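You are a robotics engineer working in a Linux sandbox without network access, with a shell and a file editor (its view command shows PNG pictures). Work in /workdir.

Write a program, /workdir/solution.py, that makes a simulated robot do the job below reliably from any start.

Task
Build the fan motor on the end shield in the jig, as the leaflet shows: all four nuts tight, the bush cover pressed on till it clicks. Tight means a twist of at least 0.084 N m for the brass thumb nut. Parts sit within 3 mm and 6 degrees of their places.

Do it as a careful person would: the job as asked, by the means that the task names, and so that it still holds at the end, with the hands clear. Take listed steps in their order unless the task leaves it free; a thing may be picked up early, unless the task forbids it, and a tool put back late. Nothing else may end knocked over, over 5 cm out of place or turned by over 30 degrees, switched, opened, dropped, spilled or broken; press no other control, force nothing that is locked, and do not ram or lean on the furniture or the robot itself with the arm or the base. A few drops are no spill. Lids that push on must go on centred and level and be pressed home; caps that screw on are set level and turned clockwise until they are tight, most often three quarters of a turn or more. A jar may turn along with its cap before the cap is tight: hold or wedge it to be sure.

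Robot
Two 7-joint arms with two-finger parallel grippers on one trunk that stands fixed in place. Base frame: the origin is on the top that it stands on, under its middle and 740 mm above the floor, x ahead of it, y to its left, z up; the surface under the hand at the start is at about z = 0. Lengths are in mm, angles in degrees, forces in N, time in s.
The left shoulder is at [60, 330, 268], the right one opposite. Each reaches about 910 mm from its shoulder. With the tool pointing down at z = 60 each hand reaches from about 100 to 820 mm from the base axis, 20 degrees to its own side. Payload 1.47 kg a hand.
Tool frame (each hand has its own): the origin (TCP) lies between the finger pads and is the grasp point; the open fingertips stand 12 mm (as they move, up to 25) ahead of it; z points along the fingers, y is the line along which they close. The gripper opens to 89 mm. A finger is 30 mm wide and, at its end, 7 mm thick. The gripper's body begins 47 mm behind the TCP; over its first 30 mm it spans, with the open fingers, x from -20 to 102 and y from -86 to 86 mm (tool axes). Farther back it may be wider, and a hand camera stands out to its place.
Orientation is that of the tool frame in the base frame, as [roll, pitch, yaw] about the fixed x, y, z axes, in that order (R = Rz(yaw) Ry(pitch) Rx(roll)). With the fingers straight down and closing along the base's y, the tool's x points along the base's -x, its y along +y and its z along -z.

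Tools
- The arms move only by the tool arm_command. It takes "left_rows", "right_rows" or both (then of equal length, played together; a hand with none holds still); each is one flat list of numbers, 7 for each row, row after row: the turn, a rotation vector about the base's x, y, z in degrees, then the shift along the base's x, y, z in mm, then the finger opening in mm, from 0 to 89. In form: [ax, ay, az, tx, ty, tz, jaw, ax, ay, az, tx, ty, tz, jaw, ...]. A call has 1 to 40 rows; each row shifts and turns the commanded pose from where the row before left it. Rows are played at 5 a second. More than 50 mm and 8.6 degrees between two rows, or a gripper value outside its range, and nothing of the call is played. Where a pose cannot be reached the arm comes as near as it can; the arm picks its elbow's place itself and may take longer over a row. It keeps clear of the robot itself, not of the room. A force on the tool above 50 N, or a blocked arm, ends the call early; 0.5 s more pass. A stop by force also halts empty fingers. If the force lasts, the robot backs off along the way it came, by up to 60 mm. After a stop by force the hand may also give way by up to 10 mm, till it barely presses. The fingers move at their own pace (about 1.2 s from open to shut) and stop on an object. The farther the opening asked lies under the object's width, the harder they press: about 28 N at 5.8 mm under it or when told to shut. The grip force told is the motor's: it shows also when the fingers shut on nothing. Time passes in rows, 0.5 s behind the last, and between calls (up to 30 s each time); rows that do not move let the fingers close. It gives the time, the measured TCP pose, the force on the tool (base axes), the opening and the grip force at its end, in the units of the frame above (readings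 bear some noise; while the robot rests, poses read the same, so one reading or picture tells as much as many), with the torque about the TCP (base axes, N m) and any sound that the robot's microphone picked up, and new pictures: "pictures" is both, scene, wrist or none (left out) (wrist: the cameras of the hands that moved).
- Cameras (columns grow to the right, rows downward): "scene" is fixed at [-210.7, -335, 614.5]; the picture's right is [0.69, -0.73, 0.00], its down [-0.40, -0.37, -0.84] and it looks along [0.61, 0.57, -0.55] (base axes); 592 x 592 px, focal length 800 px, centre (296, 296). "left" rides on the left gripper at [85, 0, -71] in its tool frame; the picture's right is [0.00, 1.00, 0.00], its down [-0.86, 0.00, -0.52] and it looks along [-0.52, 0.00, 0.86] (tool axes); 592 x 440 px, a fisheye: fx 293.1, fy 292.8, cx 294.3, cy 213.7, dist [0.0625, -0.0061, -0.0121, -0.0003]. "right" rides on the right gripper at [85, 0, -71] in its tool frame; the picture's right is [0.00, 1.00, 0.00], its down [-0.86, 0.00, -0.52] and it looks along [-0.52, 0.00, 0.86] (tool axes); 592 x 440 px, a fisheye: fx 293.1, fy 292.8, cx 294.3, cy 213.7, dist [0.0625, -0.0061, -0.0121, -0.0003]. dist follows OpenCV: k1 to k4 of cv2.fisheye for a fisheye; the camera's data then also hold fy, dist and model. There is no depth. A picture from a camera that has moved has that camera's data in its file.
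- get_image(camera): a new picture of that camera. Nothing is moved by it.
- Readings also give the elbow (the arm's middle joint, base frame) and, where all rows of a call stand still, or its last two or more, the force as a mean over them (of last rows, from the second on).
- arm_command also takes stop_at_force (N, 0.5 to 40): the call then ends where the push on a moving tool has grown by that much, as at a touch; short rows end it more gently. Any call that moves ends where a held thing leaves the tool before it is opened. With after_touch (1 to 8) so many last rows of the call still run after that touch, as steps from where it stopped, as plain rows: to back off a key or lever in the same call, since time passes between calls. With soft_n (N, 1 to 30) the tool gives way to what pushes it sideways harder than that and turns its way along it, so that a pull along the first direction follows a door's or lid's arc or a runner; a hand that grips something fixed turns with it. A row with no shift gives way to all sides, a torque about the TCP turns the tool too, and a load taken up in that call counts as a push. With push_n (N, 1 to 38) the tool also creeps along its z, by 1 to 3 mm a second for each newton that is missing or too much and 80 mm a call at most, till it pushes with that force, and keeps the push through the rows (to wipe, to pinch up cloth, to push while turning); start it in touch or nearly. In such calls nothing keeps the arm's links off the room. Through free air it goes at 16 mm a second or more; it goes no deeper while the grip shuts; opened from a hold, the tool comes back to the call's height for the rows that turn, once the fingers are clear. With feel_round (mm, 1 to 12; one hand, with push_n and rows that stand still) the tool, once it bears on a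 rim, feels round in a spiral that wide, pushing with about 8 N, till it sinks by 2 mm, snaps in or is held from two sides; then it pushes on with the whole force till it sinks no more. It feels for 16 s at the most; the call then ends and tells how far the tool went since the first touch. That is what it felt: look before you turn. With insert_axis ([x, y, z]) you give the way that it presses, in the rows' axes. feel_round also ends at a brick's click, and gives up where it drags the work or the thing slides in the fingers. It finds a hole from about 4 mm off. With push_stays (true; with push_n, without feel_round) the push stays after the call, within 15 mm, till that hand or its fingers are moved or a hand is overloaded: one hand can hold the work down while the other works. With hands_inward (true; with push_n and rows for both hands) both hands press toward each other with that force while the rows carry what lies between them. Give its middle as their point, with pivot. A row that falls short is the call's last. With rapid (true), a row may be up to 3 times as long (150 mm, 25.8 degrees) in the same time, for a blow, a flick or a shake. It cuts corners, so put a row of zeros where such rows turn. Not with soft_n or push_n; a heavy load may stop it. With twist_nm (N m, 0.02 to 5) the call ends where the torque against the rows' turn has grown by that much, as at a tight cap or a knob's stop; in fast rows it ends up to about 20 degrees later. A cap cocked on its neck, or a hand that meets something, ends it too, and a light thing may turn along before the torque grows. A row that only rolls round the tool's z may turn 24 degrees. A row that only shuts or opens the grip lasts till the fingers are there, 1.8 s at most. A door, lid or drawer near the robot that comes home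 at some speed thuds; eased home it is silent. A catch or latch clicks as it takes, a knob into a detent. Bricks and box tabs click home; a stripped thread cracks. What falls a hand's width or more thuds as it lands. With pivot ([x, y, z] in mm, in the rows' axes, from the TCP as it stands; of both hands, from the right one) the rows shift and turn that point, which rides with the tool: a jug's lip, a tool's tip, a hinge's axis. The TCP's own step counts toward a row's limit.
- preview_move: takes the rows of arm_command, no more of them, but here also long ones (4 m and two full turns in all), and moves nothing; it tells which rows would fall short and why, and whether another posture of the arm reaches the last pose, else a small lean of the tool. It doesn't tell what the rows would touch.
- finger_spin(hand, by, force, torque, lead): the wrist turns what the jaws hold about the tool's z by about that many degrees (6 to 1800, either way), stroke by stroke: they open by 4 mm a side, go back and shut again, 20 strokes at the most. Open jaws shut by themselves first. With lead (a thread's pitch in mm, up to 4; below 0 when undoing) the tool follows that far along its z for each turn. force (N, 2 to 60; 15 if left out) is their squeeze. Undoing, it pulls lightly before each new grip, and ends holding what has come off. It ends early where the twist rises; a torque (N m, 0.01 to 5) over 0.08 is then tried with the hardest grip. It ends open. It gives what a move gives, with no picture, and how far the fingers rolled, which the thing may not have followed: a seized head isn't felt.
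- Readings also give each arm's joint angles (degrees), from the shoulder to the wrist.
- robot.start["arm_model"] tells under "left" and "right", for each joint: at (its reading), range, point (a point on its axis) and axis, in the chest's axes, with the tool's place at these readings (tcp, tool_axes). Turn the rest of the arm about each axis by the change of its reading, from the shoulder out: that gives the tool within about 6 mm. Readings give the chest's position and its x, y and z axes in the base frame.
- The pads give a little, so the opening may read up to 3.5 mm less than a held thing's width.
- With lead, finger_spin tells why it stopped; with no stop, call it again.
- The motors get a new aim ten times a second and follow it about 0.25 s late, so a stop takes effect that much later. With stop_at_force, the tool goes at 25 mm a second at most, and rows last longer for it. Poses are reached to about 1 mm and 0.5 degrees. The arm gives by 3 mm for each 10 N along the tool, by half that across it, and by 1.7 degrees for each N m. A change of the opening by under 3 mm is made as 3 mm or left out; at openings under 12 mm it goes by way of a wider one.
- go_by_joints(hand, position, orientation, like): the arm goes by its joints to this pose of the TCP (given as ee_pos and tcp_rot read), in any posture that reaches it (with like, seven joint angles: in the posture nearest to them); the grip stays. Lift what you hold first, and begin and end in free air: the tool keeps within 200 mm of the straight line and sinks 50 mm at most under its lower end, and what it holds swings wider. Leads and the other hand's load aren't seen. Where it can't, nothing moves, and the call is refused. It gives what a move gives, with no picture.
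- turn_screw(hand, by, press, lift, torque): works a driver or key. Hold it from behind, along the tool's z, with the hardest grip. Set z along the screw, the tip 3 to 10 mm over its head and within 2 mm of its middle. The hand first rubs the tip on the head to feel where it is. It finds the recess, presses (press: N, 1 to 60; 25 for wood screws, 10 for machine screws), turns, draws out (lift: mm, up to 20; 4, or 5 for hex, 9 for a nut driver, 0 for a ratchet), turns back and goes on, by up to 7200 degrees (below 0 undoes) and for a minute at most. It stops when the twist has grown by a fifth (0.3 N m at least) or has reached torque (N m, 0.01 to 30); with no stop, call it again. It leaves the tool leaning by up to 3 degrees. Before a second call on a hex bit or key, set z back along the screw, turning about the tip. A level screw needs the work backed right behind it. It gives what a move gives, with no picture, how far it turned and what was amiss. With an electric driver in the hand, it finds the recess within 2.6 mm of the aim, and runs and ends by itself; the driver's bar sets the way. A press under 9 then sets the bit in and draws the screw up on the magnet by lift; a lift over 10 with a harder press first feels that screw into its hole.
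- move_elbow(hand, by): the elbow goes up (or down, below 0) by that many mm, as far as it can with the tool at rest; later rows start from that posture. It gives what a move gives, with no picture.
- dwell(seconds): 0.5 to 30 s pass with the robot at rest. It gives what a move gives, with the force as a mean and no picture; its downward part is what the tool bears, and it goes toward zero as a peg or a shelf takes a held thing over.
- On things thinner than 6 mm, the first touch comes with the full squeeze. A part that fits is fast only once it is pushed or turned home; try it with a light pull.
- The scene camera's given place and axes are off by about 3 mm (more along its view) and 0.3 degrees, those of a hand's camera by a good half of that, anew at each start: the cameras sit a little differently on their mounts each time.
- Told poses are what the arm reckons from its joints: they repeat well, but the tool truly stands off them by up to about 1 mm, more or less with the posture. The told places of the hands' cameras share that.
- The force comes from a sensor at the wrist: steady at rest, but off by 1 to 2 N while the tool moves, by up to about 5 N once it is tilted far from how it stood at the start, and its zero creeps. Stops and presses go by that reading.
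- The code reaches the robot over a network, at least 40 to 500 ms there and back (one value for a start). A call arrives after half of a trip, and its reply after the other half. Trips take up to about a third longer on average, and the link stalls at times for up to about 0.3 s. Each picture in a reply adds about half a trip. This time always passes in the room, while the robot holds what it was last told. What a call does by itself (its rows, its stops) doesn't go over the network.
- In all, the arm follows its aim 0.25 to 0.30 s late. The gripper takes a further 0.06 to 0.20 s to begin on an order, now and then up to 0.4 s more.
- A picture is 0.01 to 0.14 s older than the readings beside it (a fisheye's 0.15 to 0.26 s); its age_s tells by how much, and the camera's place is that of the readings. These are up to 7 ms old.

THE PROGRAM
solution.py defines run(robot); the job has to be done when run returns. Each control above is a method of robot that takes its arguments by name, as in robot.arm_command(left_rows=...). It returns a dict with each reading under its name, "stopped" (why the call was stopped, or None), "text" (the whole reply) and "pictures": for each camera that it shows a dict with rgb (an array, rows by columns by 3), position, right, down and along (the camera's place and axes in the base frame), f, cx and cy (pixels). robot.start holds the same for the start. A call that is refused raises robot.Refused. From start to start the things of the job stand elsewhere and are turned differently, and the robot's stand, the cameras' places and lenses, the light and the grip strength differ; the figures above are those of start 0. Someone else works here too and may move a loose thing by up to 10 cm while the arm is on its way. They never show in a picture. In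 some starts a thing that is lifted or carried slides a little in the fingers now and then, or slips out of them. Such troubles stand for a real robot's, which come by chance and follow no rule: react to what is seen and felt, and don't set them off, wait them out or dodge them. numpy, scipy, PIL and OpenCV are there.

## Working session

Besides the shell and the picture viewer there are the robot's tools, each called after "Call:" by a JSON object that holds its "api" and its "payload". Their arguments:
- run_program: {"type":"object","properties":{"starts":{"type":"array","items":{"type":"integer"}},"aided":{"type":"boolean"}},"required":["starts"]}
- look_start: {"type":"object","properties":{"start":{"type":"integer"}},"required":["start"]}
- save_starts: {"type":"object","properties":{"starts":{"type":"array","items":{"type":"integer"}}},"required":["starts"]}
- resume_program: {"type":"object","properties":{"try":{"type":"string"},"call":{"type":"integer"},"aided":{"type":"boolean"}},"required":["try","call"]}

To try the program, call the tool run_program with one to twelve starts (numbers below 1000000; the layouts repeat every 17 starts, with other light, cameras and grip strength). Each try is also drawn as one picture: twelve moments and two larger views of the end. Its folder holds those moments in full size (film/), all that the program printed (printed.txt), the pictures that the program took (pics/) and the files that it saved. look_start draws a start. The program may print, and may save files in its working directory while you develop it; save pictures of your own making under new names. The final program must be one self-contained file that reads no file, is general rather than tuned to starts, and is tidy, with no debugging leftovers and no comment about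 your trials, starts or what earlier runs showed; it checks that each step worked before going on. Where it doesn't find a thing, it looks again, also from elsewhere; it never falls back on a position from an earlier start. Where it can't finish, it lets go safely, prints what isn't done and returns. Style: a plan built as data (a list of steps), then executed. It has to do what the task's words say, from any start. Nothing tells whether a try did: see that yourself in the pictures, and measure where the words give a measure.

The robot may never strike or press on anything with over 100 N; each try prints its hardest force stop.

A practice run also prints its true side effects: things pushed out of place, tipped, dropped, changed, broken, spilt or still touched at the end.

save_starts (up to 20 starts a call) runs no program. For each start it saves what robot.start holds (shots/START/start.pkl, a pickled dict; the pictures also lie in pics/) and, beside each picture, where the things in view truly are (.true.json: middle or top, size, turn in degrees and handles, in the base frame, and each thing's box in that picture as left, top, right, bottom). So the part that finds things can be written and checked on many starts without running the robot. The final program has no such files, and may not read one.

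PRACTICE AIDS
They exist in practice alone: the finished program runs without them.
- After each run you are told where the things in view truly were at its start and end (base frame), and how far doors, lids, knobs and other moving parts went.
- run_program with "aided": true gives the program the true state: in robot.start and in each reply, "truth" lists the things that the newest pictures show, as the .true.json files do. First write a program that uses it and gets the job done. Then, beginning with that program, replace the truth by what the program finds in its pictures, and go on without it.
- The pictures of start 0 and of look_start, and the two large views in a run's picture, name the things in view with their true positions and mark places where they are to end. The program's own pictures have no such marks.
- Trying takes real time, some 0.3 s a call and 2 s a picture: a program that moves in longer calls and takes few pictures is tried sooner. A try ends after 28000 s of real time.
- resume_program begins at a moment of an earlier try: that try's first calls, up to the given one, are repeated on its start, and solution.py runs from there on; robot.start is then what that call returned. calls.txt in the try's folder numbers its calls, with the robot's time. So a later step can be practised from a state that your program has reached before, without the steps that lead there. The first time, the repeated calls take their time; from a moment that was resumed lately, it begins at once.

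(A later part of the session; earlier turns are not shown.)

```bash
cd /workdir; cat src/a_geometry.py src/b_models.py; diff -u dev/src_024/f_job.py src/f_job.py | head -220
```

```text
"""Builds the fan motor on the end shield in the jig, step by step as the leaflet shows.

Lengths are in mm, angles in degrees, forces in N. A pose is a 4 x 4 matrix. The hand cameras
find the jig and the parts by matching their models; touch tells whether a part has gone home.
"""
from contextlib import suppress
from dataclasses import dataclass, replace
from functools import cached_property, lru_cache
from itertools import islice, pairwise, product
from operator import itemgetter

import cv2
import numpy as np
from numpy.linalg import inv, norm
from scipy.spatial.transform import Rotation, Slerp


class Trouble(Exception):
    """Something did not go as planned; the step may be tried again."""


class Impasse(Exception):
    """A part is lost, or it is in the motor but not home; the job cannot go on."""


# ---------------------------------------------------------------- poses and solids

def frame(shift=(0, 0, 0), turn=(0, 0, 0)):
    pose = np.eye(4)
    pose[:3, :3] = Rotation.from_rotvec(turn, degrees=True).as_matrix()
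    pose[:3, 3] = shift
    return pose


def raised(pose, height):
    return frame((0, 0, height)) @ pose


def hand_pose(point, facing, lean=0):
    """Fingers down, with the camera on the side of that bearing. A lean raises the camera."""
    return frame(point, (0, 0, facing)) @ frame(turn=(180, 0, 0)) @ frame(turn=(0, lean, 0))


def apply(pose, points):
    return np.asarray(points, float) @ pose[:3, :3].T + pose[:3, 3]


def unit(vector):
    return vector / np.maximum(norm(vector, axis=-1, keepdims=True), 1e-9)


def wrap(angle, period=360):
    return (angle + period / 2) % period - period / 2


def bearing(vector):
    return np.degrees(np.arctan2(vector[1], vector[0]))


def heading(angle):
    return np.array([np.cos(np.radians(angle)), np.sin(np.radians(angle)), 0])


def corner(one, other, opposite):
    """The angle between two sides of a triangle."""
    return np.degrees(np.arccos(np.clip((one ** 2 + other ** 2 - opposite ** 2) / (2 * one * other), -1, 1)))


def apart(one, other):
    """The level distance between two poses."""
    return norm(one[:2, 3] - other[:2, 3])


def turn_between(one, other):
    return np.degrees(Rotation.from_matrix(one[:3, :3].T @ other[:3, :3]).magnitude())


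def stride(one, other):
    """About how far the outermost part of a hand goes from one pose to the other."""
    return norm(one[:3, 3] - other[:3, 3]) + 2 * turn_between(one, other)


def glide(poses, step):
    """The same way, in even steps of that length and 8 degrees at the most."""
    turns = Rotation.from_matrix([pose[:3, :3] for pose in poses])
    points = np.array([pose[:3, 3] for pose in poses])
    times = np.cumsum([0] + [max(norm(a[:3, 3] - b[:3, 3]) / step, turn_between(a, b) / 8, 1e-6)
                             for a, b in pairwise(poses)])
    ticks = np.linspace(0, times[-1], int(np.ceil(times[-1])) + 1)
    points = np.transpose([np.interp(ticks, times, axis) for axis in points.T])
    return list(map(frame, points, Slerp(times, turns)(ticks).as_rotvec(degrees=True)))


def line(start, end):
    return np.linspace(start, end, int(np.clip(norm(np.subtract(end, start)) / 1.5, 2, 30)) + 1)


@dataclass(frozen=True)
class Round:
    """A cylinder along z, maybe with a bore. One without height is only a ring to look for."""
    radius: float
    low: float
    high: float
    x: float = 0
    y: float = 0
    bore: float = 0

    def shifted(self, x, y, z):
        return replace(self, x=self.x + x, y=self.y + y, low=self.low + z, high=self.high + z)

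    def at(self, angle, radius, height):
        return np.stack(np.broadcast_arrays(self.x + radius * np.cos(angle),
                                            self.y + radius * np.sin(angle), height), -1)

    def edges(self, eye):
        rings = {(radius, height) for radius in (self.radius, self.bore) if radius
                 for height in (self.low, self.high)}
        edges = [self.at(np.linspace(0, 2 * np.pi, int(np.clip(4 * radius, 10, 60))), radius, height)
                 for radius, height in sorted(rings)]
        if self.high > self.low:
            way = eye[:2] - (self.x, self.y)
            spread = np.arccos(self.radius / max(norm(way), self.radius))
            for angle in np.arctan2(way[1], way[0]) + np.array([spread, -spread]):
                edges.append(line(self.at(angle, self.radius, self.low), self.at(angle, self.radius, self.high)))
        return edges

    def crossing(self, start, way, grow):
        """For which t the lines start + t * way enter and leave."""
        offset = start[..., :2] - (self.x, self.y)
        square = (way[..., :2] ** 2).sum(-1)
        middle = -(offset * way[..., :2]).sum(-1) / square
        half = np.sqrt(np.maximum(middle ** 2 - ((offset ** 2).sum(-1) - (self.radius + grow) ** 2) / square, 0))
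        low, high = ((level - start[..., 2]) / way[..., 2] for level in (self.low - grow, self.high + grow))
        half = half * (self.high > self.low)
        return np.maximum(middle - half, np.minimum(low, high)), np.minimum(middle + half, np.maximum(low, high))

    def distance(self, points):
        side = np.hypot(points[..., 0] - self.x, points[..., 1] - self.y) - self.radius
        end = np.maximum(self.low - points[..., 2], points[..., 2] - self.high)
        return np.hypot(np.maximum(side, 0), np.maximum(end, 0)) + np.minimum(np.maximum(side, end), 0)


@dataclass(frozen=True)
class Block:
    """A box, given by its range along each axis."""
    x: tuple
    y: tuple
    z: tuple

    def shifted(self, *by):
        return Block(*((low + shift, high + shift) for (low, high), shift in zip((self.x, self.y, self.z), by)))

    def edges(self, eye):
        corners = list(product(self.x, self.y, self.z))
        return [line(a, b) for a, b in product(corners, corners) if a < b and np.not_equal(a, b).sum() == 1]

    def crossing(self, start, way, grow):
        low, high = np.transpose([self.x, self.y, self.z])
        near, far = (low - grow - start) / way, (high + grow - start) / way
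        return np.minimum(near, far).max(-1), np.maximum(near, far).min(-1)

    def distance(self, points):
        low, high = np.transpose([self.x, self.y, self.z])
        beyond = np.maximum(low - points, points - high)
        return norm(np.maximum(beyond, 0), axis=-1) + np.minimum(beyond.max(-1), 0)


@lru_cache(maxsize=None)
def wireframe(shape):
    return np.vstack([edge[::2] for solid in shape for edge in solid.edges(np.array([1e4, 0, 0]))])


@dataclass(frozen=True, eq=False)
class Body:
    """A tuple of solids at a pose."""
    shape: tuple
    pose: np.ndarray

    def moved(self, by):
        return replace(self, pose=by @ self.pose)

    @cached_property
    def points(self):
        return apply(self.pose, wireframe(self.shape))

    @cached_property
    def bounds(self):
        return self.points.min(0), self.points.max(0)

    @property
    def middle(self):
        points = wireframe(self.shape)
        return apply(self.pose, (points.min(0) + points.max(0)) / 2)

    def outline(self, eye):
        """Points on the edges that face the eye, and the way that the edges run there."""
        edges = [apply(self.pose, edge) for solid in self.shape for edge in solid.edges(apply(inv(self.pose), eye))]
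        points = np.vstack([edge[1:-1] for edge in edges])
        tangents = unit(np.vstack([edge[2:] - edge[:-2] for edge in edges]))
        shown = ~self.hides(points, eye)
        return points[shown], tangents[shown]

    def distance(self, points):
        local = apply(inv(self.pose), points)
        return np.min([solid.distance(local) for solid in self.shape], axis=0)

    def clears(self, other, margin):
        for one, two in ((self, other), (other, self)):
            low, high = two.bounds[0] - margin, two.bounds[1] + margin
            if (one.bounds[0] > high).any() or (one.bounds[1] < low).any():
                return True
            near = one.points[((one.points > low) & (one.points < high)).all(1)]
            if len(near) and two.distance(near).min() < margin:
                return False
        return True

    def hides(self, points, eye, grow=-0.15):
        back = inv(self.pose)
        start = apply(back, points)
        way = apply(back, eye) - start
        way[abs(way) < 1e-6] = 1e-6
        hidden = np.zeros(start.shape[:-1], bool)
        for solid in self.shape:
            enter, leave = solid.crossing(start, way, grow)
            hidden |= (enter < leave) & (leave > 0) & (enter < 1)
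        return hidden


# ---------------------------------------------------------------- the hand, the bench and the parts

CAMERA = frame((85, 0, -70.5), (0, -31.15, 0)) @ frame(turn=(0, 0, 90))
WRIST_POINT = (0, 0, -247)
SHOULDER = (0, 0, 268)      # from an arm's base
UPPER_ARM, FOREARM, CRANK = 297.7, 351.2, 76
STUDS = ((-23, -23), (-23, 23), (23, 23), (23, -23))


def reach_of_tips(width):
    """How far the fingertips stand ahead of the TCP."""
    return np.sqrt(55 ** 2 - (width / 2 - 9) ** 2) - 30.04


@lru_cache(maxsize=None)
def hand_shape(width):
    half, tip = width / 2, reach_of_tips(width)
    knuckle = max(60, half + 42)
    finger = [((-15, 15), (half, half + 7), (tip - 40, tip)),
              ((-9, 9), (half, half + 13), (tip - 55, tip - 9)),
              ((-11, 11), (half, half + 26), (tip - 62, tip - 34)),
              ((-11, 11), (half, knuckle), (-80, tip - 50))]
    return (*(Block(x, side, z) for x, y, z in finger for side in (y, (-y[1], -y[0]))),
            Block((-21, 21), (-52, 52), (-80, -47)), Block((-38, 38), (-52, 52), (-165, -80)),
            Block((-55, -30), (-18, 18), (-123, -80)), Block((38, 112), (-17, 17), (-125, -78)),
            Round(50, -290, -165))


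ROBOT = (*(solid for y in (-330, 330) for solid in (Round(64, 0, 16, 60, y), Round(50, 0, 200, 60, y),
                                                    Round(62, 200, 340, 60, y),
                                                    Block((-30, 20), (y - 22, y + 22), (20, 75)))),
         Round(48, 0, 85), Block((-110, 73), (-27, 27), (85, 110)),
         *(Round(32, 110 + 50 * rung, 160 + 50 * rung, -10 - 15 * rung) for rung in range(10)))
JIG = (Block((-54.4, 74.4), (-69.4, 69.4), (0, 20)), Block((-41.6, 41.6), (-41.6, 41.6), (20, 28)),
       *(Round(3.5, 20, 20.5, x, y) for x in (-45, 65) for y in (-60, 60)))
REAR_SHIELD = (Block((35.3, 56.7), (-21.3, 21.3), (24, 34.5)), Round(11.4, 24, 29, bore=8.7),
               *(Round(5, 24, 40.7, x, y) for x, y in STUDS), *(Round(2, 40.7, 95, x, y) for x, y in STUDS))
SHAFT_TIP = (Round(3.8, 100, 124.1), Round(2.6, 125.5, 125.5), Round(2.8, 125.5, 125.5))
RACK = (Block((104, 136), (130, 306), (0, 8)), Round(5, 8, 25, 120, 165),
        Round(9, 8, 28, 120, 220), Round(9, 8, 28, 120, 275), Block((-2, 42), (238, 282), (0, 14)))
WALLS = (Block((435, 600), (-900, 900), (0, 900)), Block((-500, 600), (615, 800), (0, 900)),
         Block((-500, 600), (-1000, -860), (0, 900)), Block((150, 435), (-900, -650), (0, 130)))
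BEYOND_BENCH = (Block((-900, -365), (-1200, 1200), (-5, 1)),)
LEAFLET = tuple(Block((10 * rung - 4, 196), (-211, 211), (20 * rung, 20 * rung + 20)) for rung in range(14))


@dataclass(frozen=True, eq=False)
class Part:
    name: str
    shape: tuple            # standing the right way up, with the middle of its foot at the origin
    tone: tuple             # against that of the bench mat
    grip: float             # the height of the fingertips over its foot
    symmetry: int = 0       # the least turn about z that leaves it the same; 0 if it is round
    reversible: bool = False

    @property
    def height(self):
        return max(wireframe(self.shape)[:, 2])

    @lru_cache(maxsize=None)
    def resting(self):
        """For each side that it may rest on, the ways in which it may be turned."""
        sides = [((0, 0, 0), range(0, self.symmetry or 1, 15))]
        if self.height > 10:
            sides.append(((0, 90, 0), range(0, 360, 10 if self.height > 50 else 20)))
        if self.symmetry == 180:
            sides.append(((90, 0, 0), range(0, 180, 15)))
        return [[Thing(self.shape, frame(turn=(0, 0, yaw)) @ frame(turn=tip), self).settled() for yaw in yaws]
                for tip, yaws in sides]


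@dataclass(frozen=True, eq=False)
class Thing(Body):
    part: Part
    ends_known: bool = False
    floor: float = 0        # the height of the surface under it

    @property
    def upright(self):
        return self.pose[2, 2] > 0.7

    @property
    def lying(self):
        return abs(self.pose[2, 2]) <= 0.7

    @property
    def on_post(self):
        return self.upright and self.pose[2, 3] > self.floor + 10

    def flipped(self):
        """The thing with its ends swapped."""
        middle = apply(self.pose, wireframe(self.shape[:1]).mean(0) * (0, 0, 1))
        return self.moved(frame(middle, (0, 0, 180) if self.lying else 180 * self.pose[:3, 0]) @ frame(-middle))

    def twins(self):
        """The thing in each pose that looks the same."""
        if not self.lying:
            return [replace(self, pose=self.pose @ frame(turn=(0, 0, yaw)))
                    for yaw in range(0, 360, self.part.symmetry or 15)]
        either_way = self.part.reversible or self.part is NUT and not self.ends_known
        return [self, self.flipped()] if either_way else [self]

    def settled(self, floor=0):
        """The thing as it comes to rest on the bench, or on a surface that much higher."""
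        axis = self.pose[:3, 2]
        normal = np.cross(axis, unit(axis * ((1, 1, 0) if self.lying else (0, 0, 1))))
        turn = unit(normal) * np.degrees(np.arcsin(norm(normal)))
        thing = self.moved(frame(self.middle, turn) @ frame(-self.middle))
        return replace(thing.moved(frame((0, 0, floor - thing.bounds[0][2]))), floor=floor)


CAPACITOR = Part("capacitor", (Block((-7.5, 7.5), (-17.8, 17.8), (0, 26.5)),
                               *(Block((-0.4, 0.4), (y - 2.4, y + 2.4), (26.5, 31)) for y in (-10, 10))),
                 (-0.55, 0.18, 0.09), 15, 180)
BUSH = Part("bush", (Round(7.7, 0, 12.8, bore=4.8),), (-0.3, 0.42, -0.26), 6.5, reversible=True)
FELT = Part("felt ring", (Round(13.4, 0, 5.9, bore=8.8),), (0.4, 0.27, -0.05), -0.5, reversible=True)
STATOR = Part("stator", (Block((-29, 29), (-29, 29), (8.2, 32.2)), Round(24.5, 0, 40.7, bore=19.6),
                         *(Round(2.65, 32.2, 32.2, x, y) for x, y in STUDS)), (-0.45, 0.43, -0.04), 14, 90)
ROTOR = Part("rotor", (Round(15.2, 13.7, 37.6), Round(3.8, 0, 98.5)), (0, 0.17, 0.13), 80)
SPACER = Part("spacer", (Round(7.3, 0, 11.9, bore=4.6),), (-0.3, -0.08, 0.38), 3, reversible=True)
WASHER = Part("washer", (Round(10.5, 0, 3, bore=4.7),), (-0.1, 0.6, -0.05), -1, reversible=True)
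FRONT_SHIELD = Part("front shield", (Block((-29, 29), (-29, 29), (17, 20.3)), Round(11.2, 20.3, 25, bore=9.2),
                                     *(Round(5, 0, 17, x, y) for x, y in STUDS),
                                     *(Round(2.4, 20.3, 20.3, x, y) for x, y in STUDS)), (0.38, 0.19, 0.13), 13, 90)
NUT = Part("nut", (Round(6.3, 0, 17),), (-0.1, 0.3, -0.42), 7)
COVER = Part("cover", (Round(17, 0, 16.4, bore=5.1),), (-0.5, 0.18, 0.12), 8)
COLLAR = Part("collar", (Round(9, 0, 15.9, bore=4.5),), (0.48, 0.2, 0.09), 4, reversible=True)
RINGS_ON_POSTS = ((WASHER, (120, 165, 20)), (FELT, (120, 220, 20)), (FELT, (120, 275, 20)))
--- dev/src_024/f_job.py	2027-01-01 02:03:07.939018681 +0000
+++ src/f_job.py	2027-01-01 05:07:01.218690332 +0000
@@ -25,10 +25,7 @@
             outward = [(azimuth * arm.side, radius, 300, 0, 15)
                        for radius, azimuth in product((330, 260), range(35, -16, -10))]
             shots[arm] += self.shoot(arm, outward, 40)
-            azimuth, distance = arm.stance(self.bench.motor.pose)[:2]
-            radii = sorted(range(280, 581, 20), key=lambda radius: abs(radius - distance))
-            of_jig = [shot for twist in (-90, 0, 90)
-                      for shot in self.shoot(arm, [(azimuth, radius, 175, twist) for radius in radii], 15)]
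+            of_jig = [shot for twist in (-90, 0, 90) for shot in self.shoot_jig(arm, twist)]
             arm.calibrate(of_jig, self.bench.motor)
             shots[arm] += of_jig
         views = [View(*shot, arm.mount) for arm in self.arms for shot in shots[arm]]
@@ -63,6 +60,11 @@
                     return [arm.shoot()]
         return []
 
+    def shoot_jig(self, arm, twist):
+        azimuth, distance = arm.stance(self.bench.motor.pose)[:2]
+        radii = sorted(range(280, 581, 20), key=lambda radius: abs(radius - distance))
+        return self.shoot(arm, [(azimuth, radius, 175, twist) for radius in radii], 15)
+
     def find(self, part):
         """The loose things of that kind. Where none is known, looks round the bench and at the rack's posts."""
         bench = self.bench
@@ -168,16 +170,13 @@
                 if hollowness(arm.look(), nut) > 0.3:
                     self.bench.loose[self.bench.loose.index(thing)] = nut.flipped()
                     return False
-            if thing.bounds[1][2] < 8:
+            if thing.bounds[1][2] < thing.floor + 8:
                 arm.follow([raised(move.grasp, -4)], 0.7, touch=3)
-            arm.close(hold.width - 2.2 if thing.part is FELT else 0)
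             self.bench.loose.remove(thing)
-            least = hold.width - 4.5 if hold.useful else 0.55 * hold.width
-            if not least < arm.width < hold.width + 2.5 or arm.squeeze < 0.3:
-                arm.grip(hold.width + OPENING)
+            if not arm.close_on(hold):
                 raise Trouble(f"the fingers did not close on the {thing.part.name}")
-            load = hold.load.moved(frame((inv(arm.pose) @ move.grasp)[:3, 3] * (1, 0, 1)))
-            arm.hold = replace(hold, load=load, width=min(hold.width, arm.width + 2))
+            off = (inv(arm.pose) @ move.grasp)[:3, 3] * (1, 0, 1)
+            arm.hold = replace(arm.hold, load=hold.load.moved(frame(off)))
             return True
         finally:
             arm.follow([clear], 8)
@@ -202,17 +201,42 @@
     # ------------------------------------------------------------ fitting
 
     def fit(self, step):
-        """Fetches a part and fits it. Where it does not go in, it is tried again from another side."""
+        """Fetches a part and fits it. Where it does not go in, it is tried again from another side;
+        where it gets loose over the motor, it is taken anew at its seat."""
         move = self.fetch(step)
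-        arm = move.arm
-        for release in [move.release, *self.bench.seatings(arm, arm.hold, step, 3)][:3]:
-            if self.insert(arm, release, step):
-                step.finish(self, arm, step)
-                self.bench.build(step)
-                return self.withdraw(arm)
+        arm, hold = move.arm, move.arm.hold
+        arm.snapped = False
+        others = [pose for pose in self.bench.seatings(arm, hold, step, 3) if turn_between(pose, move.release) > 45]
+        lower = self.insert
+        for release in (move.release, move.release, *others[:1], move.release):
+            if not arm.hold and not self.retake(arm, hold, release, step):
+                raise Trouble(f"the {step.part.name} has dropped over the motor")
+            try:
+                if lower(arm, release, step):
+                    step.finish(self, arm, step)
+                    self.bench.build(step)
+                    return self.withdraw(arm)
+            except self.troubles as trouble:
+                if arm.hold or apart(arm.pose, release) > 50:
+                    raise
+                print(f"Taking it anew: {trouble}.")
+                arm.grip(max(arm.jaw, hold.width + step.slack))
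+                lower = self.work_in
             self.withdraw(arm)
+        if not arm.hold:
+            self.retake(arm, hold, move.release, step)
         raise Trouble(f"the {step.part.name} does not go down into its seat")
 
+    def retake(self, arm, hold, release, step):
+        """Closes the fingers over a part's seat, which centres it if it is there. Tells whether it is."""
+        grasp = raised(self.seated(hold, release, step), max(step.rest, step.drop))
+        openings = [hold.width + slack for slack in (18, 12)
+                    if Body(hand_shape(round(hold.width + slack)), raised(grasp, 2)).clears(self.bench.motor, 1)]
+        over = raised(grasp, max(self.bench.motor.bounds[1][2], step.mouth + step.part.height) + 45 - grasp[2, 3])
+        self.travel(arm, over, max([hold.width + step.slack, *openings]))
+        arm.follow([grasp], 3, touch=4)
+        return arm.close_on(hold, max(hold.width - 6, 0))
+
     def withdraw(self, arm):
         """Rises until the fingers and what they hold are over the motor's top."""
         lowest = min(arm.pose[2, 3] - 25, arm.load.bounds[0][2] if arm.hold else np.inf)
@@ -223,12 +247,12 @@
         """How far the held part's foot is over its seat."""
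         return arm.load.pose[2, 3] - apply(self.bench.motor.pose, step.seat)[2]
 
-    def seated(self, arm, near, step):
-        """The hand's pose with the held part in its seat, square with the jig and turned about as that pose."""
+    def seated(self, hold, near, step):
+        """The hand's pose with a part in its seat, square with the jig and turned about as that pose."""
         jig = self.bench.motor.pose
         facing = bearing(near[:3, 1]) + 90
         facing -= wrap(facing - bearing(jig[:3, 0]), 90)
-        return arm.hold.bringing(apply(jig, step.seat), facing, arm.hold.upright_lean)
+        return hold.bringing(apply(jig, step.seat), facing, hold.upright_lean)
 
     def way_in(self, arm, release, step):
         """Looks at the motor from close by, and returns the hand's way down from where the held part first
@@ -240,7 +264,7 @@
         bench.motor, share = view.fit(bench.motor, (1.2, 1.2, 0, 0, 0, 0.5), blockers)
         if share < 0.3:
             raise Trouble("the motor is not clearly seen")
-        seated = self.seated(arm, release, step)
+        seated = self.seated(arm.hold, release, step)
         entry, bottom = raised(seated, step.mouth - step.seat[2]), raised(seated, step.drop or -3)
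         if not step.sway:
             return entry, bottom
@@ -263,7 +287,12 @@
             if not way:
                 bottom = raised(arm.pose, bottom[2, 3] - arm.pose[2, 3])
         return (self.height(arm, step) < max(step.rest, step.drop) + 2.5
-                and apart(arm.pose, self.seated(arm, release, step)) < 7)
+                and apart(arm.pose, self.seated(arm.hold, release, step)) < 7)
+
+    def work_in(self, arm, release, step):
+        """Pushes in a part that is about its seat already."""
+        arm.rest(3, push_n=step.force, feel_round=2.5)
+        return True
 
     def release(self, arm, step):
         arm.let_go(step.slack)
@@ -283,7 +312,7 @@
         if arm.pose[2, 3] > home + 2.5:
             arm.rest(6, push_n=10)
         if arm.pose[2, 3] > home + 2.5:
-            raise Impasse(f"the {step.part.name} does not lie flat")
+            raise Trouble(f"the {step.part.name} does not lie flat")
 
     def press_home(self, arm, step):
         home = self.touch_top(arm, step, 12)
@@ -291,18 +320,19 @@
             arm.rest(6, push_n=force)
             if arm.pose[2, 3] < home + 1.5:
                 return
-        raise Impasse(f"the {step.part.name} does not go home")
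+        raise Trouble(f"the {step.part.name} does not go home")
 
     def snap_on(self, arm, step):
         self.touch_top(arm, step, 16)
         for force in (15, 25, 32, 38, 38):
-            if "snap" in str(arm.rest(6, push_n=force).get("heard")):
+            arm.rest(6, push_n=force)
+            if arm.snapped:
                 return
         raise Impasse(f"the {step.part.name} does not click")
 
     def screw_tight(self, arm, step):
         """Spins a nut down. Where the spinning leaves the arm askew, the hand rises off the nut and comes anew."""
-        seated = self.seated(arm, arm.pose, step)
+        seated = self.seated(arm.hold, arm.pose, step)
         arm.hold = None
         for _ in range(8):
             stopped = arm.read(arm.robot.finger_spin(hand=arm.name, by=1800, lead=0.7, torque=0.12))["stopped"]
```

```bash
cd /workdir; ls runs | tail -15; cat dev/lg.sh; cat dev/probe5.py; d=$(ls -d runs/026_*20*|head -1); echo $d; cat $d/printed.txt | head -30; grep -n -i "stop" $d/log.txt | grep -v "stop=None\|stopped=None" | grep -i "50\|force on" | head
```

```text
024_start352
024_start354
025_start344
026_start17
026_start18
026_start19
026_start20
026_start21
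026_start22
026_start23
026_start24
026_start26
026_start27
026_start29
026_start32
#!/bin/bash
# lg.sh run start from to [brief]
f=$(ls -d /workdir/runs/$1_start$2)/log.txt
awk -v a=$3 -v b=$4 '/^STEP/{s=$2} s>=a&&s<=b' $f | grep -v "preview" | { [ -n "$5" ] && grep -E -v "^  \. " || grep -E -v "^  \. .*e-?[0-9]+/-?[0-9]+$|^   fit .* \[ *-?0\. +-?0\. +-?0\.\] turn 0.0" ; } | sed 's/the [a-z]* tool went since the first touch//; s/stopped in row [0-9]* ([a-z]* hand)//; s/; the commanded pose is now the measured one//; s/it sank and bears again, or is held from two sides/SANK/; s/ax\[-\?0.0, -\?0.0, 1.0\]/up/g; s/<run_path>.Trouble: //' | cut -c1-${W:-185}
_S.dropped = set(); _S.lost = None
_way_in = Job.way_in
def _drop(job, arm, release, step):
    way = _way_in(job, arm, release, step); k = len(PLAN) - len(job.bench.unfitted)
    if k in _S.dropped or k < _S.first: return way
    _S.dropped.add(k); mode = _S.rng.choice(list('AABBCCDE')); entry = way[0]
    over = raised(entry, arm.pose[2, 3] - entry[2, 3]); here = arm.aim
    goal = {'A': here, 'B': frame((over - here)[:3, 3] * _S.rng.uniform(.4, .9)) @ here, 'C': over, 'D': raised(entry, 4),
            'E': frame(heading(_S.rng.uniform(0, 360)) * 45) @ over}[mode]
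    if mode == 'D': arm.follow([over])
    if stride(goal, arm.pose) > 2: arm.follow([goal], 10)
    log(' DROP', k, step.part.name, mode, apply(inv(job.bench.motor.pose), arm.load.middle)); _S.lost = (arm, step, mode)
    jaw, hold = arm.jaw, arm.hold; arm.hold = None; arm.grip(hold.width + 4); arm.rest(2); arm.hold = hold
    arm.grip(jaw); arm.rest(3); log('NOT LOST?'); return way
Job.way_in = _drop
_retake = Job.retake
def _rt(job, arm, *a):
    r = _retake(job, arm, *a); log(' RETAKE', r, arm.width)
    if r: _S.lost = None
    return r
Job.retake = _rt
_find = Job.find
def _fd(job, part):
    b = job.bench
    if _S.lost:
        arm, step, mode = _S.lost; _S.lost = None; _S.tag = 'jig'; seen = {}
        for twist in (0, -90, 90):
            for shot in job.shoot_jig(arm, twist):
                for x in _S.truth:
                    if _N.get(x['name']) is part: seen[tuple(np.round(np.array(x['centre']) / 5))] = x
        fitted = [apply(b.motor.pose, s.seat) + (0, 0, part.height / 2) for s in PLAN[:len(PLAN) - len(b.unfitted)] if s.part is part]
        for x in seen.values():
            if any(norm(x['centre'] - p) < 6 for p in fitted + [t.middle for t in b.of_kind(part)]): continue
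            p = apply(inv(b.motor.pose), x['centre']); log(' LANDED', part.name, mode, p, 'tilt', x['tilt'], 'yaw', x['yaw'], 'z', x['foot_top_z'], 'JIG' if x['foot_top_z'][0] > 10 else 'bench')
            if x['foot_top_z'][0] > 10:
                lying = 45 < x['tilt'] < 135
                pose = frame(x['centre'], (0, 0, x['yaw'] + (90 if part is CAPACITOR and not lying else 0))) @ frame(turn=(0, -90 * lying, 0)) @ frame((0, 0, -part.height / 2))
                t = Thing(part.shape, pose, part); f = min((20, 28, 64.2, 72.7, 84.3), key=lambda f: abs(f - t.bounds[0][2]))
                b.loose.append(t.settled(f))
    return _find(job, part)
Job.find = _fd
def _run(robot):
    p = robot.start['right_ee_pos']; _S.rng = np.random.default_rng(int(abs(robot.start['pictures']['scene']['rgb'].astype(int).sum())))
    _S.first = int(_S.rng.choice([0, 0, 1, 1, 2, 3, 5, 5, 6, 7, 8])); log('FIRST', _S.first)
    job = Job(robot); job.survey([s.part for s in PLAN])
    try:
        for step in PLAN: job.carry_out(step)
    except (Impasse, *job.troubles) as e: print('Stopped', e); log('STOPPED', e)
    job.leave()
runs/026_start20
Trying again: the left arm was stopped: stopped in row 4 (left hand): the force on the tool passed its limit at 50 N (the readings are from after the stop); the commanded pose is now the measured one.
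Trying again: the felt ring has slipped.
Taking it anew: the spacer has slipped.
Taking it anew: the spacer has slipped.
Taking it anew: the spacer has slipped.
Taking it anew: the spacer has slipped.
Trying again: the spacer does not go down into its seat.
Taking it anew: the washer has slipped.
Trying again: the washer has dropped over the motor.
Trying again: the washer is out of reach.
Trying again: the washer is out of reach.
Trying again: the washer is out of reach.
Trying again: the washer is out of reach.
Trying again: the washer is out of reach.
Trying again: the washer is out of reach.
Trying again: the washer is out of reach.
Stopped the washer is out of reach
145:  . 164 254s l 8r j0 stop_at=4 [250.  213.8  58.5] F [-0.1 -0.3  1.1] w 15.6 28.0 e-0/1 TOUCH
152:  . 170 272s l 12r j12 stop_at=4 [250.  212.4  62.4] F [-0.2 -0.1  1.1] w 11.6 0.1 e1/-3 TOUCH
168:  . 188 293s l 5r j25 [369.1 433.9  50. ] F [-2.6 -0.8  3.7] w 23.5 22.6 e-4/2 stopped in row 4 (left hand): the force on the tool passed its limit at 50 N (the readings are from after the stop); the commanded pose is now the measured one
169: TROUBLE fit the left arm was stopped: stopped in row 4 (left hand): the force on the tool passed its limit at 50 N (the readings are from after the stop); the commanded pose is now the measured one
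192:  . 210 321s l 11r j25 stop_at=4 [250.5 213.2  52.3] F [-0.2  0.   0.3] w 25.2 1.6 e-1/2 TOUCH
219:  . 235 360s l 5r j0 stop_at=4 [250.3 214.2 125.2] F [-0.2 -0.3 -3.3] w 58.1 27.1 e-2/7
220:  . 236 369s l 40r j0 stop_at=4 [250.2 213.9  66.5] F [-1.   0.  -1.7] w 58.1 27.1 e-2/4
221:  . 237 370s l 2r j0 stop_at=4 [250.2 214.   66.5] F [-0.3  0.1 -1.9] w 58.1 27.4 e-2/4 TOUCH
245:  . 259 408s l 36r j0 stop_at=4 [250.6 213.6 130.5] F [ 0.  -0.5 -0.8] w 8.2 28.0 e-1/3 TOUCH
286:  . 297 468s l 29r j33 stop_at=4 [250.1 213.6  99. ] F [-0.5 -0.1  0.9] w 32.6 0.1 e-1/2
```

```bash
cd /workdir; sed -n 150,196p runs/026_start20/log.txt | cut -c1-220; ls runs/026_start20 runs/026_start20/pics | head -40; grep -n "^18[5-9]\|^ *18[5-9]" runs/026_start20/calls.txt | cut -c1-400
```

```text
  . 168 268s l 3r j21 [249.3 213.   71.9] F [-0.1 -0.5  0.4] w 21.8 0.0 e1/-3
  . 169 269s l 1r j12 [249.3 213.   71.9] F [-0.1 -0.5  0.4] w 11.6 0.0 e1/-3
  . 170 272s l 12r j12 stop_at=4 [250.  212.4  62.4] F [-0.2 -0.1  1.1] w 11.6 0.1 e1/-3 TOUCH
  . 171 274s l 6r j12 push_n=25 [250.6 211.9  61.3] F [-8.6  4.1 24.3] w 12.2 2.0 e1/-4
  . 172 277s l 10r j12 [249.6 212.6 132.3] F [-0.2  0.   0.2] w 11.6 0.1 e1/-6
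  . 173 278s l 2r j12 [250.6 211.8 140.3] F [-0.2 -0.3  0.3] w 11.6 0.0 e1/-6
STEP 2 felt ring call 173 t 278 real 610
  . 176 280s l 1r j39 [250.5 211.8 140. ] F [-0.2 -0.3  0.3] w 38.8 0.1 e1/-6
  . 178 281s l 1r j39 [250.5 212.1 139.8] F [-0.3  0.   0.5] w 38.8 0.0 e0/-0
  . 179 282s l go_by_joints [372.2 431.7  80.7] F [-0.1  0.   0.6] w 38.8 0.0 e-1/1
  . 180 284s l 2r j39 picture=wrist [372.2 431.2  81. ] F [-0.1 -0.3  0.8] w 38.8 0.0 e-1/1
 INSPECT felt ring@[372.4 431.   22.9] ax[0.0, 0.0, 1.0] yaw-0 -> felt ring@[369.7 434.1  22.9] ax[0.0, 0.0, 1.0] yaw-0 score 0.79 TRUE [370.0, 434.0, 23.0] yaw -90.0 tilt 0 z [20.0, 26.0]
 TAKE l use felt ring@[369.7 434.1  22.9] ax[0.0, 0.0, 1.0] yaw-0 [ 19. 327.  44.  -4.  -0.] > [-31. 223.  53.  32.   0.]
  . 183 285s l go_by_joints [369.9 433.8  81. ] F [-0.1 -0.1  0.7] w 38.8 0.0 e-3/4
  . 184 288s l 10r j39 stop_at=5 [369.7 433.7  44.2] F [-0.4 -0.4  0.6] w 38.8 0.0 e-4/2
  . 185 290s l 1r j25 [369.8 433.8  44.6] F [-0.7 -0.4  1.3] w 24.5 3.6 e-4/2
  . 186 290s l 3r j25 [369.9 433.7  44.7] F [-0.4 -0.4  0.9] w 23.5 22.7 e-4/2 stopped in row 1 (left hand): the held thing left the tool; the commanded pose is now the measured one
  . 187 292s l 3r j25 [369.8 433.7  44.7] F [-0.2 -0.1  0.6] w 23.5 22.4 e-4/2
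  . 188 293s l 5r j25 [369.1 433.9  50. ] F [-2.6 -0.8  3.7] w 23.5 22.6 e-4/2 stopped in row 4 (left hand): the force on the tool passed its limit at 50 N (the readings are from after the stop); the commanded pose is no
 TROUBLE fit the left arm was stopped: stopped in row 4 (left hand): the force on the tool passed its limit at 50 N (the readings are from after the stop); the commanded pose is now the measured one
  . 191 295s l 1r j25 [368.1 434.1  83.7] F [-0.1 -0.3  0.8] w 24.8 0.1 e-4/4
 TROUBLE recover the felt ring has slipped
STEP 2 felt ring call 191 t 295 real 629
  . 193 296s l 1r j39 [368.1 434.   83.5] F [-0.1 -0.3  0.8] w 38.8 0.1 e-4/4
  . 195 298s l go_by_joints [373.1 486.6  81.1] F [-0.4  0.   0.4] w 38.8 0.2 e-7/4
  . 196 299s l 2r j39 picture=wrist [372.6 486.   81. ] F [-0.4 -0.2  0.5] w 38.8 0.0 e-7/5
 INSPECT felt ring@[372.6 486.   22.9] ax[0.0, 0.0, 1.0] yaw-0 -> felt ring@[369.8 489.1  22.9] ax[0.0, 0.0, 1.0] yaw-0 score 0.78 TRUE [370.0, 489.0, 23.0] yaw -97.0 tilt 0 z [20.0, 26.0]
 TAKE l use felt ring@[369.8 489.1  22.9] ax[0.0, 0.0, 1.0] yaw-0 [ 27. 348.  44.   3.  -0.] > [-31. 223.  53.  32.   0.]
  . 198 300s l 1r j39 [369.8 489.5  80.8] F [-0.1 -0.3  0.7] w 38.8 0.1 e-1/1
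  . 199 303s l 10r j39 stop_at=5 [370.2 488.9  44. ] F [-0.5 -0.2  0.5] w 38.8 0.0 e-1/0
  . 200 304s l 1r j25 [370.2 489.   44.1] F [-0.5 -0.2  0.6] w 25.5 1.9 e-1/0
  . 201 306s l 3r j25 [370.2 489.   44.1] F [-0.5 -0.3  0.6] w 25.5 1.6 e-1/0
  . 202 307s l 5r j25 [369.4 488.9  79.9] F [ 0.1 -0.4  0.5] w 25.2 2.2 e-2/1
  . 204 309s l 2r j25 [369.7 489.1 128.9] F [-0.1  0.1  0.5] w 25.2 1.6 e-2/2
  . 205 310s l go_by_joints [334.2 311.5 133.9] F [-0.2 -0.1  0.6] w 25.2 1.5 e1/-2
  . 206 312s l go_by_joints [226.1 214.  138.9] F [ 0.3 -0.4  0.6] w 25.2 1.8 e0/-1
  . 207 313s l 2r j25 picture=wrist [226.3 213.4 139.3] F [ 0.  -0.3  0.5] w 25.2 1.9 e0/-0
   fit felt ring share 0.40 [-0.1  0.3  1.2] turn 0.0
 LOAD shift [0. 0. 0.] lean -0.0 felt ring@[226.  213.3 118.2] ax[-0.0, 0.01, 1.0] yaw-90 TRUE [226.0, 214.0, 118.0] yaw -127.0 tilt 1 z [115.0, 121.0]
   fit 20 share 0.73 [-0.  -0.3  0. ] turn 0.1
  . 208 314s l 1r j25 [250.  213.7 138.8] F [-0.4 -0.4  0.8] w 25.2 1.8 e-1/5
  . 209 318s l 15r j25 stop_at=4 [249.5 213.7  65.3] F [-0.5  0.1  0.7] w 25.2 1.2 e-1/2
  . 210 321s l 11r j25 stop_at=4 [250.5 213.2  52.3] F [-0.2  0.   0.3] w 25.2 1.6 e-1/2 TOUCH
 INSERTED True height -0.8 off [ 0.4 -0.2 -0.8]
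  . 211 322s l 1r j25 [250.4 213.2  52.2] F [-0.2 -0.1  0.3] w 25.2 1.2 e-1/2
  . 212 323s l 1r j33 [250.4 213.2  52.1] F [-0.3 -0.1  0.3] w 33.3 0.1 e-1/2
  . 213 324s l 3r j33 [250.1 213.6  69.2] F [-0.1 -0.3  0.5] w 33.3 0.0 e-1/2
runs/026_start20:
calls.txt
film
film.png
log.txt
meta.pkl
pics
printed.txt
solution.py

runs/026_start20/pics:
000_left.json
000_left.png
000_right.json
000_right.png
000_scene.json
000_scene.png
008_left.json
008_left.png
010_left.json
010_left.png
013_right.json
013_right.png
015_right.json
015_right.png
029_left.json
029_left.png
037_left.json
037_left.png
041_left.json
041_left.png
046_left.json
046_left.png
056_right.json
056_right.png
064_right.json
064_right.png
069_right.json
069_right.png
077_right.json
185:185 289.9 s arm_command
186:186 290.4 s arm_command
187:187 291.7 s arm_command
188:188 293.1 s arm_command
189:189 293.2 s preview_move
```

```bash
cd /workdir; for f in runs/02[0-6]_*/log.txt; do awk -v f=$f '/^STEP/{s=$3} s=="felt" && /r j2[45] /{ for(i=1;i<=NF;i++) if($i=="w"){w=$(i+1);q=$(i+2)}; if (q>6) print f, $0}' $f; done | cut -c1-200 | head -30; ls runs | cut -d_ -f1 | uniq -c | tail -12
```

```text
runs/020_start86/log.txt   . 135 228s l 1r j25 [370.1 234.1  44.4] F [-0.5 -0.6  0.6] w 23.1 20.9 e2/-1
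runs/020_start86/log.txt   . 833 1818s l 3r j25 push_n=8 feel_ro=2.5 [250.7  14.  109.1] F [-2.1  2.4  8.4] w 23.5 11.8 e3/-2 the left tool went since the first touch: [0.9, 0.3, 0.1]
runs/020_start86/log.txt   . 834 1819s l 2r j25 [250.7  14.  109.1] F [-0.9  0.7  3.8] w 23.5 11.9 e4/-2
runs/020_start88/log.txt   . 702 1468s l 3r j25 push_n=8 feel_ro=2.5 [249.4 214.6 109.2] F [-3.7 -0.4  9.8] w 23.2 11.8 e-0/2 the left tool went since the first touch: [0.5, 1.1, 0.1]
runs/020_start88/log.txt   . 703 1469s l 2r j25 [249.4 214.7 109.3] F [ 0.1 -3.   2.4] w 23.2 11.7 e-0/1
runs/020_start91/log.txt   . 152 301s l 1r j25 [319.5 284.3  44.1] F [1.1 1.2 0.5] w 23.2 12.7 e-1/1
runs/020_start92/log.txt   . 743 1824s l 1r j25 [420.1 438.6  44.6] F [-0.5  0.3  0.4] w 23.7 20.9 e-2/-0
runs/020_start92/log.txt   . 756 1863s l 3r j25 push_n=8 feel_ro=2.5 [300.6 166.5 110.4] F [-0.6 -8.3  8.1] w 23.9 13.4 e0/0 the left tool went since the first touch: [0.1, 3.4, 1.3]
runs/020_start92/log.txt   . 757 1864s l 2r j25 [300.5 166.9 110.6] F [-0.2 -7.9  6.4] w 23.9 13.4 e0/1
runs/020_start97/log.txt   . 652 1452s l 1r j25 [419.3 339.5  43.9] F [-1.1  2.4  0.3] w 23.0 22.8 e-3/-1
runs/022_start206/log.txt   . 184 314s l 3r j25 push_n=8 feel_ro=2.5 [299.3  64.1  49. ] F [0.9 1.7 9.2] w 24.5 12.9 e4/-0 the left tool went since the first touch: [-0.7, 0.3, 0.0]
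runs/022_start206/log.txt   . 185 315s l 2r j25 [299.3  64.1  49. ] F [ 2.4 -0.2  4.4] w 24.1 12.5 e4/-0
runs/022_start207/log.txt   . 753 1876s l 1r j25 [369.2 489.9  44.1] F [0.9 1.1 0.2] w 24.0 9.3 e-3/-0
runs/022_start208/log.txt   . 139 209s l 1r j25 [568.4 257.2  44.7] F [-0.5  0.   1.4] w 24.4 14.0 e0/0
runs/022_start208/log.txt   . 151 243s l 3r j25 push_n=8 feel_ro=2.5 [328.5 186.4  49.2] F [-2.6  2.3  7.3] w 24.8 13.9 e2/-2 the left tool went since the first touch: [0.8, 0.1, 0.0]
runs/022_start208/log.txt   . 152 244s l 1r j25 [328.4 186.4  49.2] F [-0.3  2.8  4.3] w 24.8 14.9 e2/-2
runs/022_start208/log.txt   . 855 1730s l 1r j25 [608.4 295.8  43.9] F [ 0.2  2.8 -0.3] w 23.6 17.5 e0/0
runs/022_start215/log.txt   . 144 232s l 1r j25 [568.1 257.2  44.4] F [0.4 0.3 0. ] w 24.4 9.9 e0/1
runs/022_start217/log.txt   . 146 246s l 1r j25 [370.2 234.6  44.3] F [ 0.8 -0.4  0.4] w 23.1 15.9 e1/-1
runs/023_start86/log.txt   . 259 370s l 1r j25 [458.3 371.8  25. ] F [-1.5 -0.6  4.9] w 24.8 6.1 e-7/-7
runs/026_start20/log.txt   . 186 290s l 3r j25 [369.9 433.7  44.7] F [-0.4 -0.4  0.9] w 23.5 22.7 e-4/2 stopped in row 1 (left hand): the held thing left the tool; the commanded pose is now the measur
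runs/026_start20/log.txt   . 187 292s l 3r j25 [369.8 433.7  44.7] F [-0.2 -0.1  0.6] w 23.5 22.4 e-4/2
runs/026_start20/log.txt   . 188 293s l 5r j25 [369.1 433.9  50. ] F [-2.6 -0.8  3.7] w 23.5 22.6 e-4/2 stopped in row 4 (left hand): the force on the tool passed its limit at 50 N (the readings are f
runs/026_start21/log.txt   . 126 197s l 1r j25 [568.8 257.3  43.7] F [ 0.1 -0.1  0. ] w 23.7 23.0 e0/1
runs/026_start23/log.txt   . 143 229s l 1r j25 [320.  284.1  43.8] F [ 0.8  0.3 -0.2] w 23.9 8.0 e-0/0
runs/026_start24/log.txt   . 133 210s l 1r j25 [419.9 384.2  44.1] F [0.3 0.4 0.3] w 23.5 17.5 e-5/-1
      6 015
     12 016
     12 017
      1 018
      1 019
     12 020
      4 021
     12 022
      6 023
     12 024
      1 025
     12 026
```

```bash
cd /workdir; grep -n "RETAKE\|DROP\|LANDED" runs/026_*/log.txt | cut -c1-150 | sed 's/runs.026_//; s/.log.txt//' | grep -A3 -i "spacer\|shield" | head -120
```

```text
start17:227: DROP 5 spacer C [  2.3  -0.2 150.9]
start17:238: RETAKE False 32.8
start17:249: LANDED spacer C [ 2.  -0.3 70. ] tilt 1 yaw 143.0 z [64.0, 76.0] JIG
start18:133: RETAKE True 24.8
start18:238: DROP 5 spacer C [ -0.4   0.6 150.3]
start18:249: RETAKE False 32.0
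start18:260: LANDED spacer C [ 0.2  0.3 70. ] tilt 0 yaw 110.0 z [64.0, 76.0] JIG
start19:364: DROP 8 nut C [-22.8 -22.6 153.4]
start19:374: RETAKE True 12.8
start19:431: DROP 9 nut D [ 23.   23.1 107.5]
--
start20:270: DROP 5 spacer C [  1.   -0.  150.9]
start20:280: RETAKE True 13.9
start20:289: RETAKE True 14.3
start20:298: RETAKE True 14.3
--
start22:355: DROP 5 spacer B [ -4.5  -0.4 150.9]
start22:366: RETAKE False 32.8
start23:222: DROP 5 spacer D [  0.8   0.6 136.4]
start23:233: RETAKE True 14.0
start23:242: RETAKE True 14.0
start23:253: RETAKE False 32.4
--
start29:262: DROP 7 front shield A [  0.5 -39.5 158.5]
start29:273: RETAKE False 75.6
start29:284: LANDED front shield A [  13.7 -117.4   16. ] tilt 163 yaw 12.0 z [-5.0, 36.0] bench
start29:458: DROP 8 nut C [-23.  -23.2 154. ]
start29:468: RETAKE True 10.5
start29:516: DROP 9 nut E [ 29.4 -21.7 153.5]
--
start32:300: DROP 7 front shield A [-39.1  -0.  157.5]
start32:310: RETAKE True 55.9
start32:387: DROP 8 nut E [-67.8 -22.1 153.4]
start32:398: RETAKE False 30.7
```

```bash
cd /workdir; sed -n 227,240p runs/026_start17/log.txt | cut -c1-170; sed -n 238,250p runs/026_start18/log.txt | cut -c1-170; sed -n 270,290p runs/026_start20/log.txt | cut -c1-170; sed -n 300,322p runs/026_start32/log.txt | cut -c1-170
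```

```text
 DROP 5 spacer C [  2.3  -0.2 150.9]
  . 235 463s l 1r j19 [300.6 264.2 172.7] F [-0.4  0.1 -0.1] w 18.8 0.1 e-0/1
  . 236 464s l 2r j19 [300.6 264.2 172.7] F [-0.5  0.1  0. ] w 18.8 0.0 e-0/1
  . 237 466s l 1r j0 [300.6 264.2 172.7] F [-0.4  0.1 -0.2] w 0.0 22.6 e-0/1
  . 238 467s l 1r j21 [300.6 264.2 172.7] F [-0.4  0.  -0.2] w 20.8 0.1 e-0/1
  . 239 468s l 1r j33 [300.6 264.2 172.7] F [-0.4  0.  -0.1] w 32.8 0.1 e-0/1
  . 241 470s l 1r j33 [297.9 264.5 183.6] F [-0.9  0.1 -0.2] w 32.8 0.0 e0/-0
  . 242 477s l 29r j33 stop_at=4 [298.2 264.4  99.6] F [-0.2  0.  -0.2] w 32.8 0.1 e0/-1
  . 243 478s l 1r j9 [298.4 264.4 100.2] F [0.2 0.3 2.2] w 8.0 0.3 e0/-2
  . 244 480s l 3r j9 [298.3 264.4 100.2] F [0.3 0.  2.4] w 8.0 0.2 e0/-2
  . 245 482s l 1r j33 [298.3 264.3  99.3] F [-0.2  0.2  0.4] w 32.8 0.0 e0/-1
 RETAKE False 32.8
 TROUBLE fit the spacer has dropped over the motor
  . 246 484s l 9r j33 [298.2 264.2 170.6] F [-0.7  0.  -0.3] w 32.8 0.1 e0/-2
 DROP 5 spacer C [ -0.4   0.6 150.3]
  . 249 444s l 1r j19 [249.5  15.5 172. ] F [ 1.   0.4 -0.1] w 18.7 0.1 e3/-4
  . 250 445s l 2r j19 [249.5  15.5 172. ] F [1.  0.2 0. ] w 18.7 0.0 e3/-4
  . 251 446s l 1r j0 [249.5  15.5 172. ] F [ 1.1  0.2 -0.1] w 0.0 22.9 e3/-4
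  . 252 448s l 1r j21 [249.5  15.5 172. ] F [0.6 0.3 0. ] w 20.7 0.0 e3/-4
  . 253 449s l 1r j33 [249.5  15.5 172. ] F [0.9 0.2 0. ] w 32.6 0.1 e3/-4
  . 255 450s l 1r j33 [249.6  15.  183.6] F [1.  0.2 0.1] w 32.6 0.0 e3/-5
  . 256 457s l 29r j33 stop_at=4 [250.2  14.1  99.6] F [ 1.7  0.5 -0.1] w 32.6 0.0 e4/-3
  . 257 458s l 1r j9 [250.1  13.7 100.9] F [0.6 0.  2.9] w 8.2 0.8 e4/-2
  . 258 460s l 3r j9 [250.1  13.7 100.8] F [0.7 0.  2.8] w 8.2 0.6 e4/-2
  . 259 461s l 1r j33 [250.2  14.6  99.7] F [0.9 0.5 0.5] w 32.0 0.0 e4/-2
 RETAKE False 32.0
 TROUBLE fit the spacer has dropped over the motor
 DROP 5 spacer C [  1.   -0.  150.9]
  . 281 435s l 1r j19 [250.7 213.6 172.8] F [-0.5 -0.4  0.5] w 18.7 0.0 e-1/4
  . 282 436s l 2r j19 [250.7 213.6 172.9] F [-0.3 -0.2  0.6] w 18.7 0.0 e-1/4
  . 283 437s l 1r j0 [250.7 213.6 172.8] F [-0.4 -0.5  0.5] w 0.0 23.1 e-1/4
  . 284 438s l 1r j21 [250.7 213.6 172.8] F [-0.5 -0.4  0.4] w 20.7 0.0 e-1/4
  . 285 440s l 1r j33 [250.7 213.6 172.8] F [-0.4 -0.4  0.5] w 32.6 0.1 e-1/4
  . 287 441s l 1r j33 [249.4 213.4 184.3] F [-0.4 -0.1  0.5] w 32.6 0.1 e-1/3
  . 288 447s l 29r j33 stop_at=4 [249.7 213.4  99.7] F [-0.3  0.   0.8] w 32.6 0.1 e-1/2
  . 289 449s l 1r j9 [249.7 213.5  99.6] F [-0.2 -0.2  1. ] w 13.9 17.3 e-1/2
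  . 290 450s l 3r j9 [249.7 213.5  99.7] F [-0.5  0.   1. ] w 13.9 17.2 e-1/2
 RETAKE True 13.9
  . 291 454s l 3r j9 push_n=8 feel_ro=2.5 [248.8 213.  100.9] F [-0.2 -0.2  0.9] w 18.4 0.1 e-0/1 the left tool went since the first touch: [-1.4, -0.3, 1.4] stopped in r
  . 292 455s l 1r j21 [248.8 213.  101.1] F [-0.1 -0.2  0.8] w 20.7 0.1 e-0/-0
  . 293 457s l 9r j21 [249.  212.8 170.8] F [-0.2  0.2  0.3] w 20.7 0.0 e0/-1
  . 294 459s l 1r j33 [249.  212.8 170.7] F [-0.3  0.2  0.4] w 32.6 0.1 e0/-1
  . 296 461s l go_by_joints [249.6 213.8 183.1] F [-0.2 -0.2  0.5] w 32.6 0.0 e-0/2
  . 297 468s l 29r j33 stop_at=4 [250.1 213.6  99. ] F [-0.5 -0.1  0.9] w 32.6 0.1 e-1/2
  . 298 470s l 1r j9 [250.1 213.6  99. ] F [-0.4 -0.3  1. ] w 14.3 15.9 e-1/2
  . 299 471s l 3r j9 [250.1 213.6  99. ] F [-0.4 -0.3  1.1] w 14.3 16.1 e-1/2
 RETAKE True 14.3
  . 300 485s l 3r j9 push_n=8 feel_ro=2.5 [249.6 211.3 101.3] F [0.  0.1 2.6] w 8.5 0.0 e-0/-0 the left tool went since the first touch: [-1.3, -1.8, 2.4] stopped in row 
 DROP 7 front shield A [-39.1  -0.  157.5]
  . 305 478s l 1r j62 [211.5 313.9 179.5] F [-0.8 -0.7 -0.4] w 62.4 0.0 e0/-2
  . 306 479s l 2r j62 [211.5 313.9 179.5] F [-0.9 -0.8 -0.3] w 62.4 0.0 e0/-2
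  . 307 482s l 1r j0 [211.5 313.9 179.4] F [-1.  -0.8 -0.3] w 0.0 22.3 e0/-2
  . 308 483s l 1r j64 [211.5 313.9 179.4] F [-0.9 -0.8 -0.4] w 64.3 0.1 e0/-2
  . 309 484s l 1r j76 [211.5 313.9 179.3] F [-0.9 -0.9 -0.3] w 76.3 0.1 e0/-2
  . 311 486s l 1r j76 [250.4 314.5 179. ] F [-1.3 -0.7 -0.5] w 76.3 0.1 e-1/3
  . 312 492s l 27r j76 stop_at=4 [250.4 314.7  98.5] F [-1.2 -0.8 -0.2] w 76.3 0.1 e-1/3
  . 313 493s l 1r j52 [250.5 314.7  98.7] F [-1.3 -0.7  0.1] w 55.9 18.4 e-1/3
  . 314 494s l 3r j52 [250.5 314.7  98.6] F [-1.2 -0.8  0.2] w 55.9 17.7 e-1/3
 RETAKE True 55.9
  . 315 505s l 3r j52 push_n=8 feel_ro=2.5 [248.4 317.3  92.9] F [ 1.2 -0.1  1.4] w 55.9 18.3 e-3/9 the left tool went since the first touch: [-2.3, 2.4, -4.8] stopped in
  . 316 506s l 1r j64 [246.9 317.4  92. ] F [-1.1 -0.6 -0.2] w 64.1 0.0 e-3/9
  . 317 508s l 10r j64 [246.7 317.5 170.1] F [-1.6 -0.5 -0.5] w 64.1 0.2 e-2/11
STEP 8 nut call 317 t 508 real 962
  . 320 510s l 1r j25 [246.8 317.5 170.1] F [-1.3 -0.7 -0.4] w 24.0 0.1 e-2/11
  . 322 511s l 1r j25 [245.1 317.3 168.7] F [-1.1 -0.5 -0.5] w 24.0 0.1 e-1/4
  . 323 512s l 1r j25 [245.2 317.3 168.8] F [-1.1 -0.5 -0.6] w 24.0 0.1 e-1/4
  . 324 514s l go_by_joints [231.1 436.4 116.4] F [-1.  -0.5 -0.4] w 24.0 0.0 e-1/5
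  . 325 514s l 2r j25 [230.4 436.1  68.1] F [-1.2 -0.7 -0.2] w 24.0 0.1 e-2/4
  . 326 516s l 2r j25 picture=wrist [230.5 436.1  68.2] F [-1.1 -0.7 -0.2] w 24.0 0.1 e-2/4
 INSPECT nut@[220.8 440.    6.3] ax[0.94, -0.35, 0.0] yaw-20 -> nut@[220.5 440.2   6.3] ax[0.94, -0.34, 0.0] yaw-20 score 1.00 
 TAKE l use nut@[220.5 440.2   6.3] ax[0.94, -0.34, 0.0] yaw-20 [ 32. 201.  27. -52.  -0.] > [ 63. 394.  28. -61.  68.]
```

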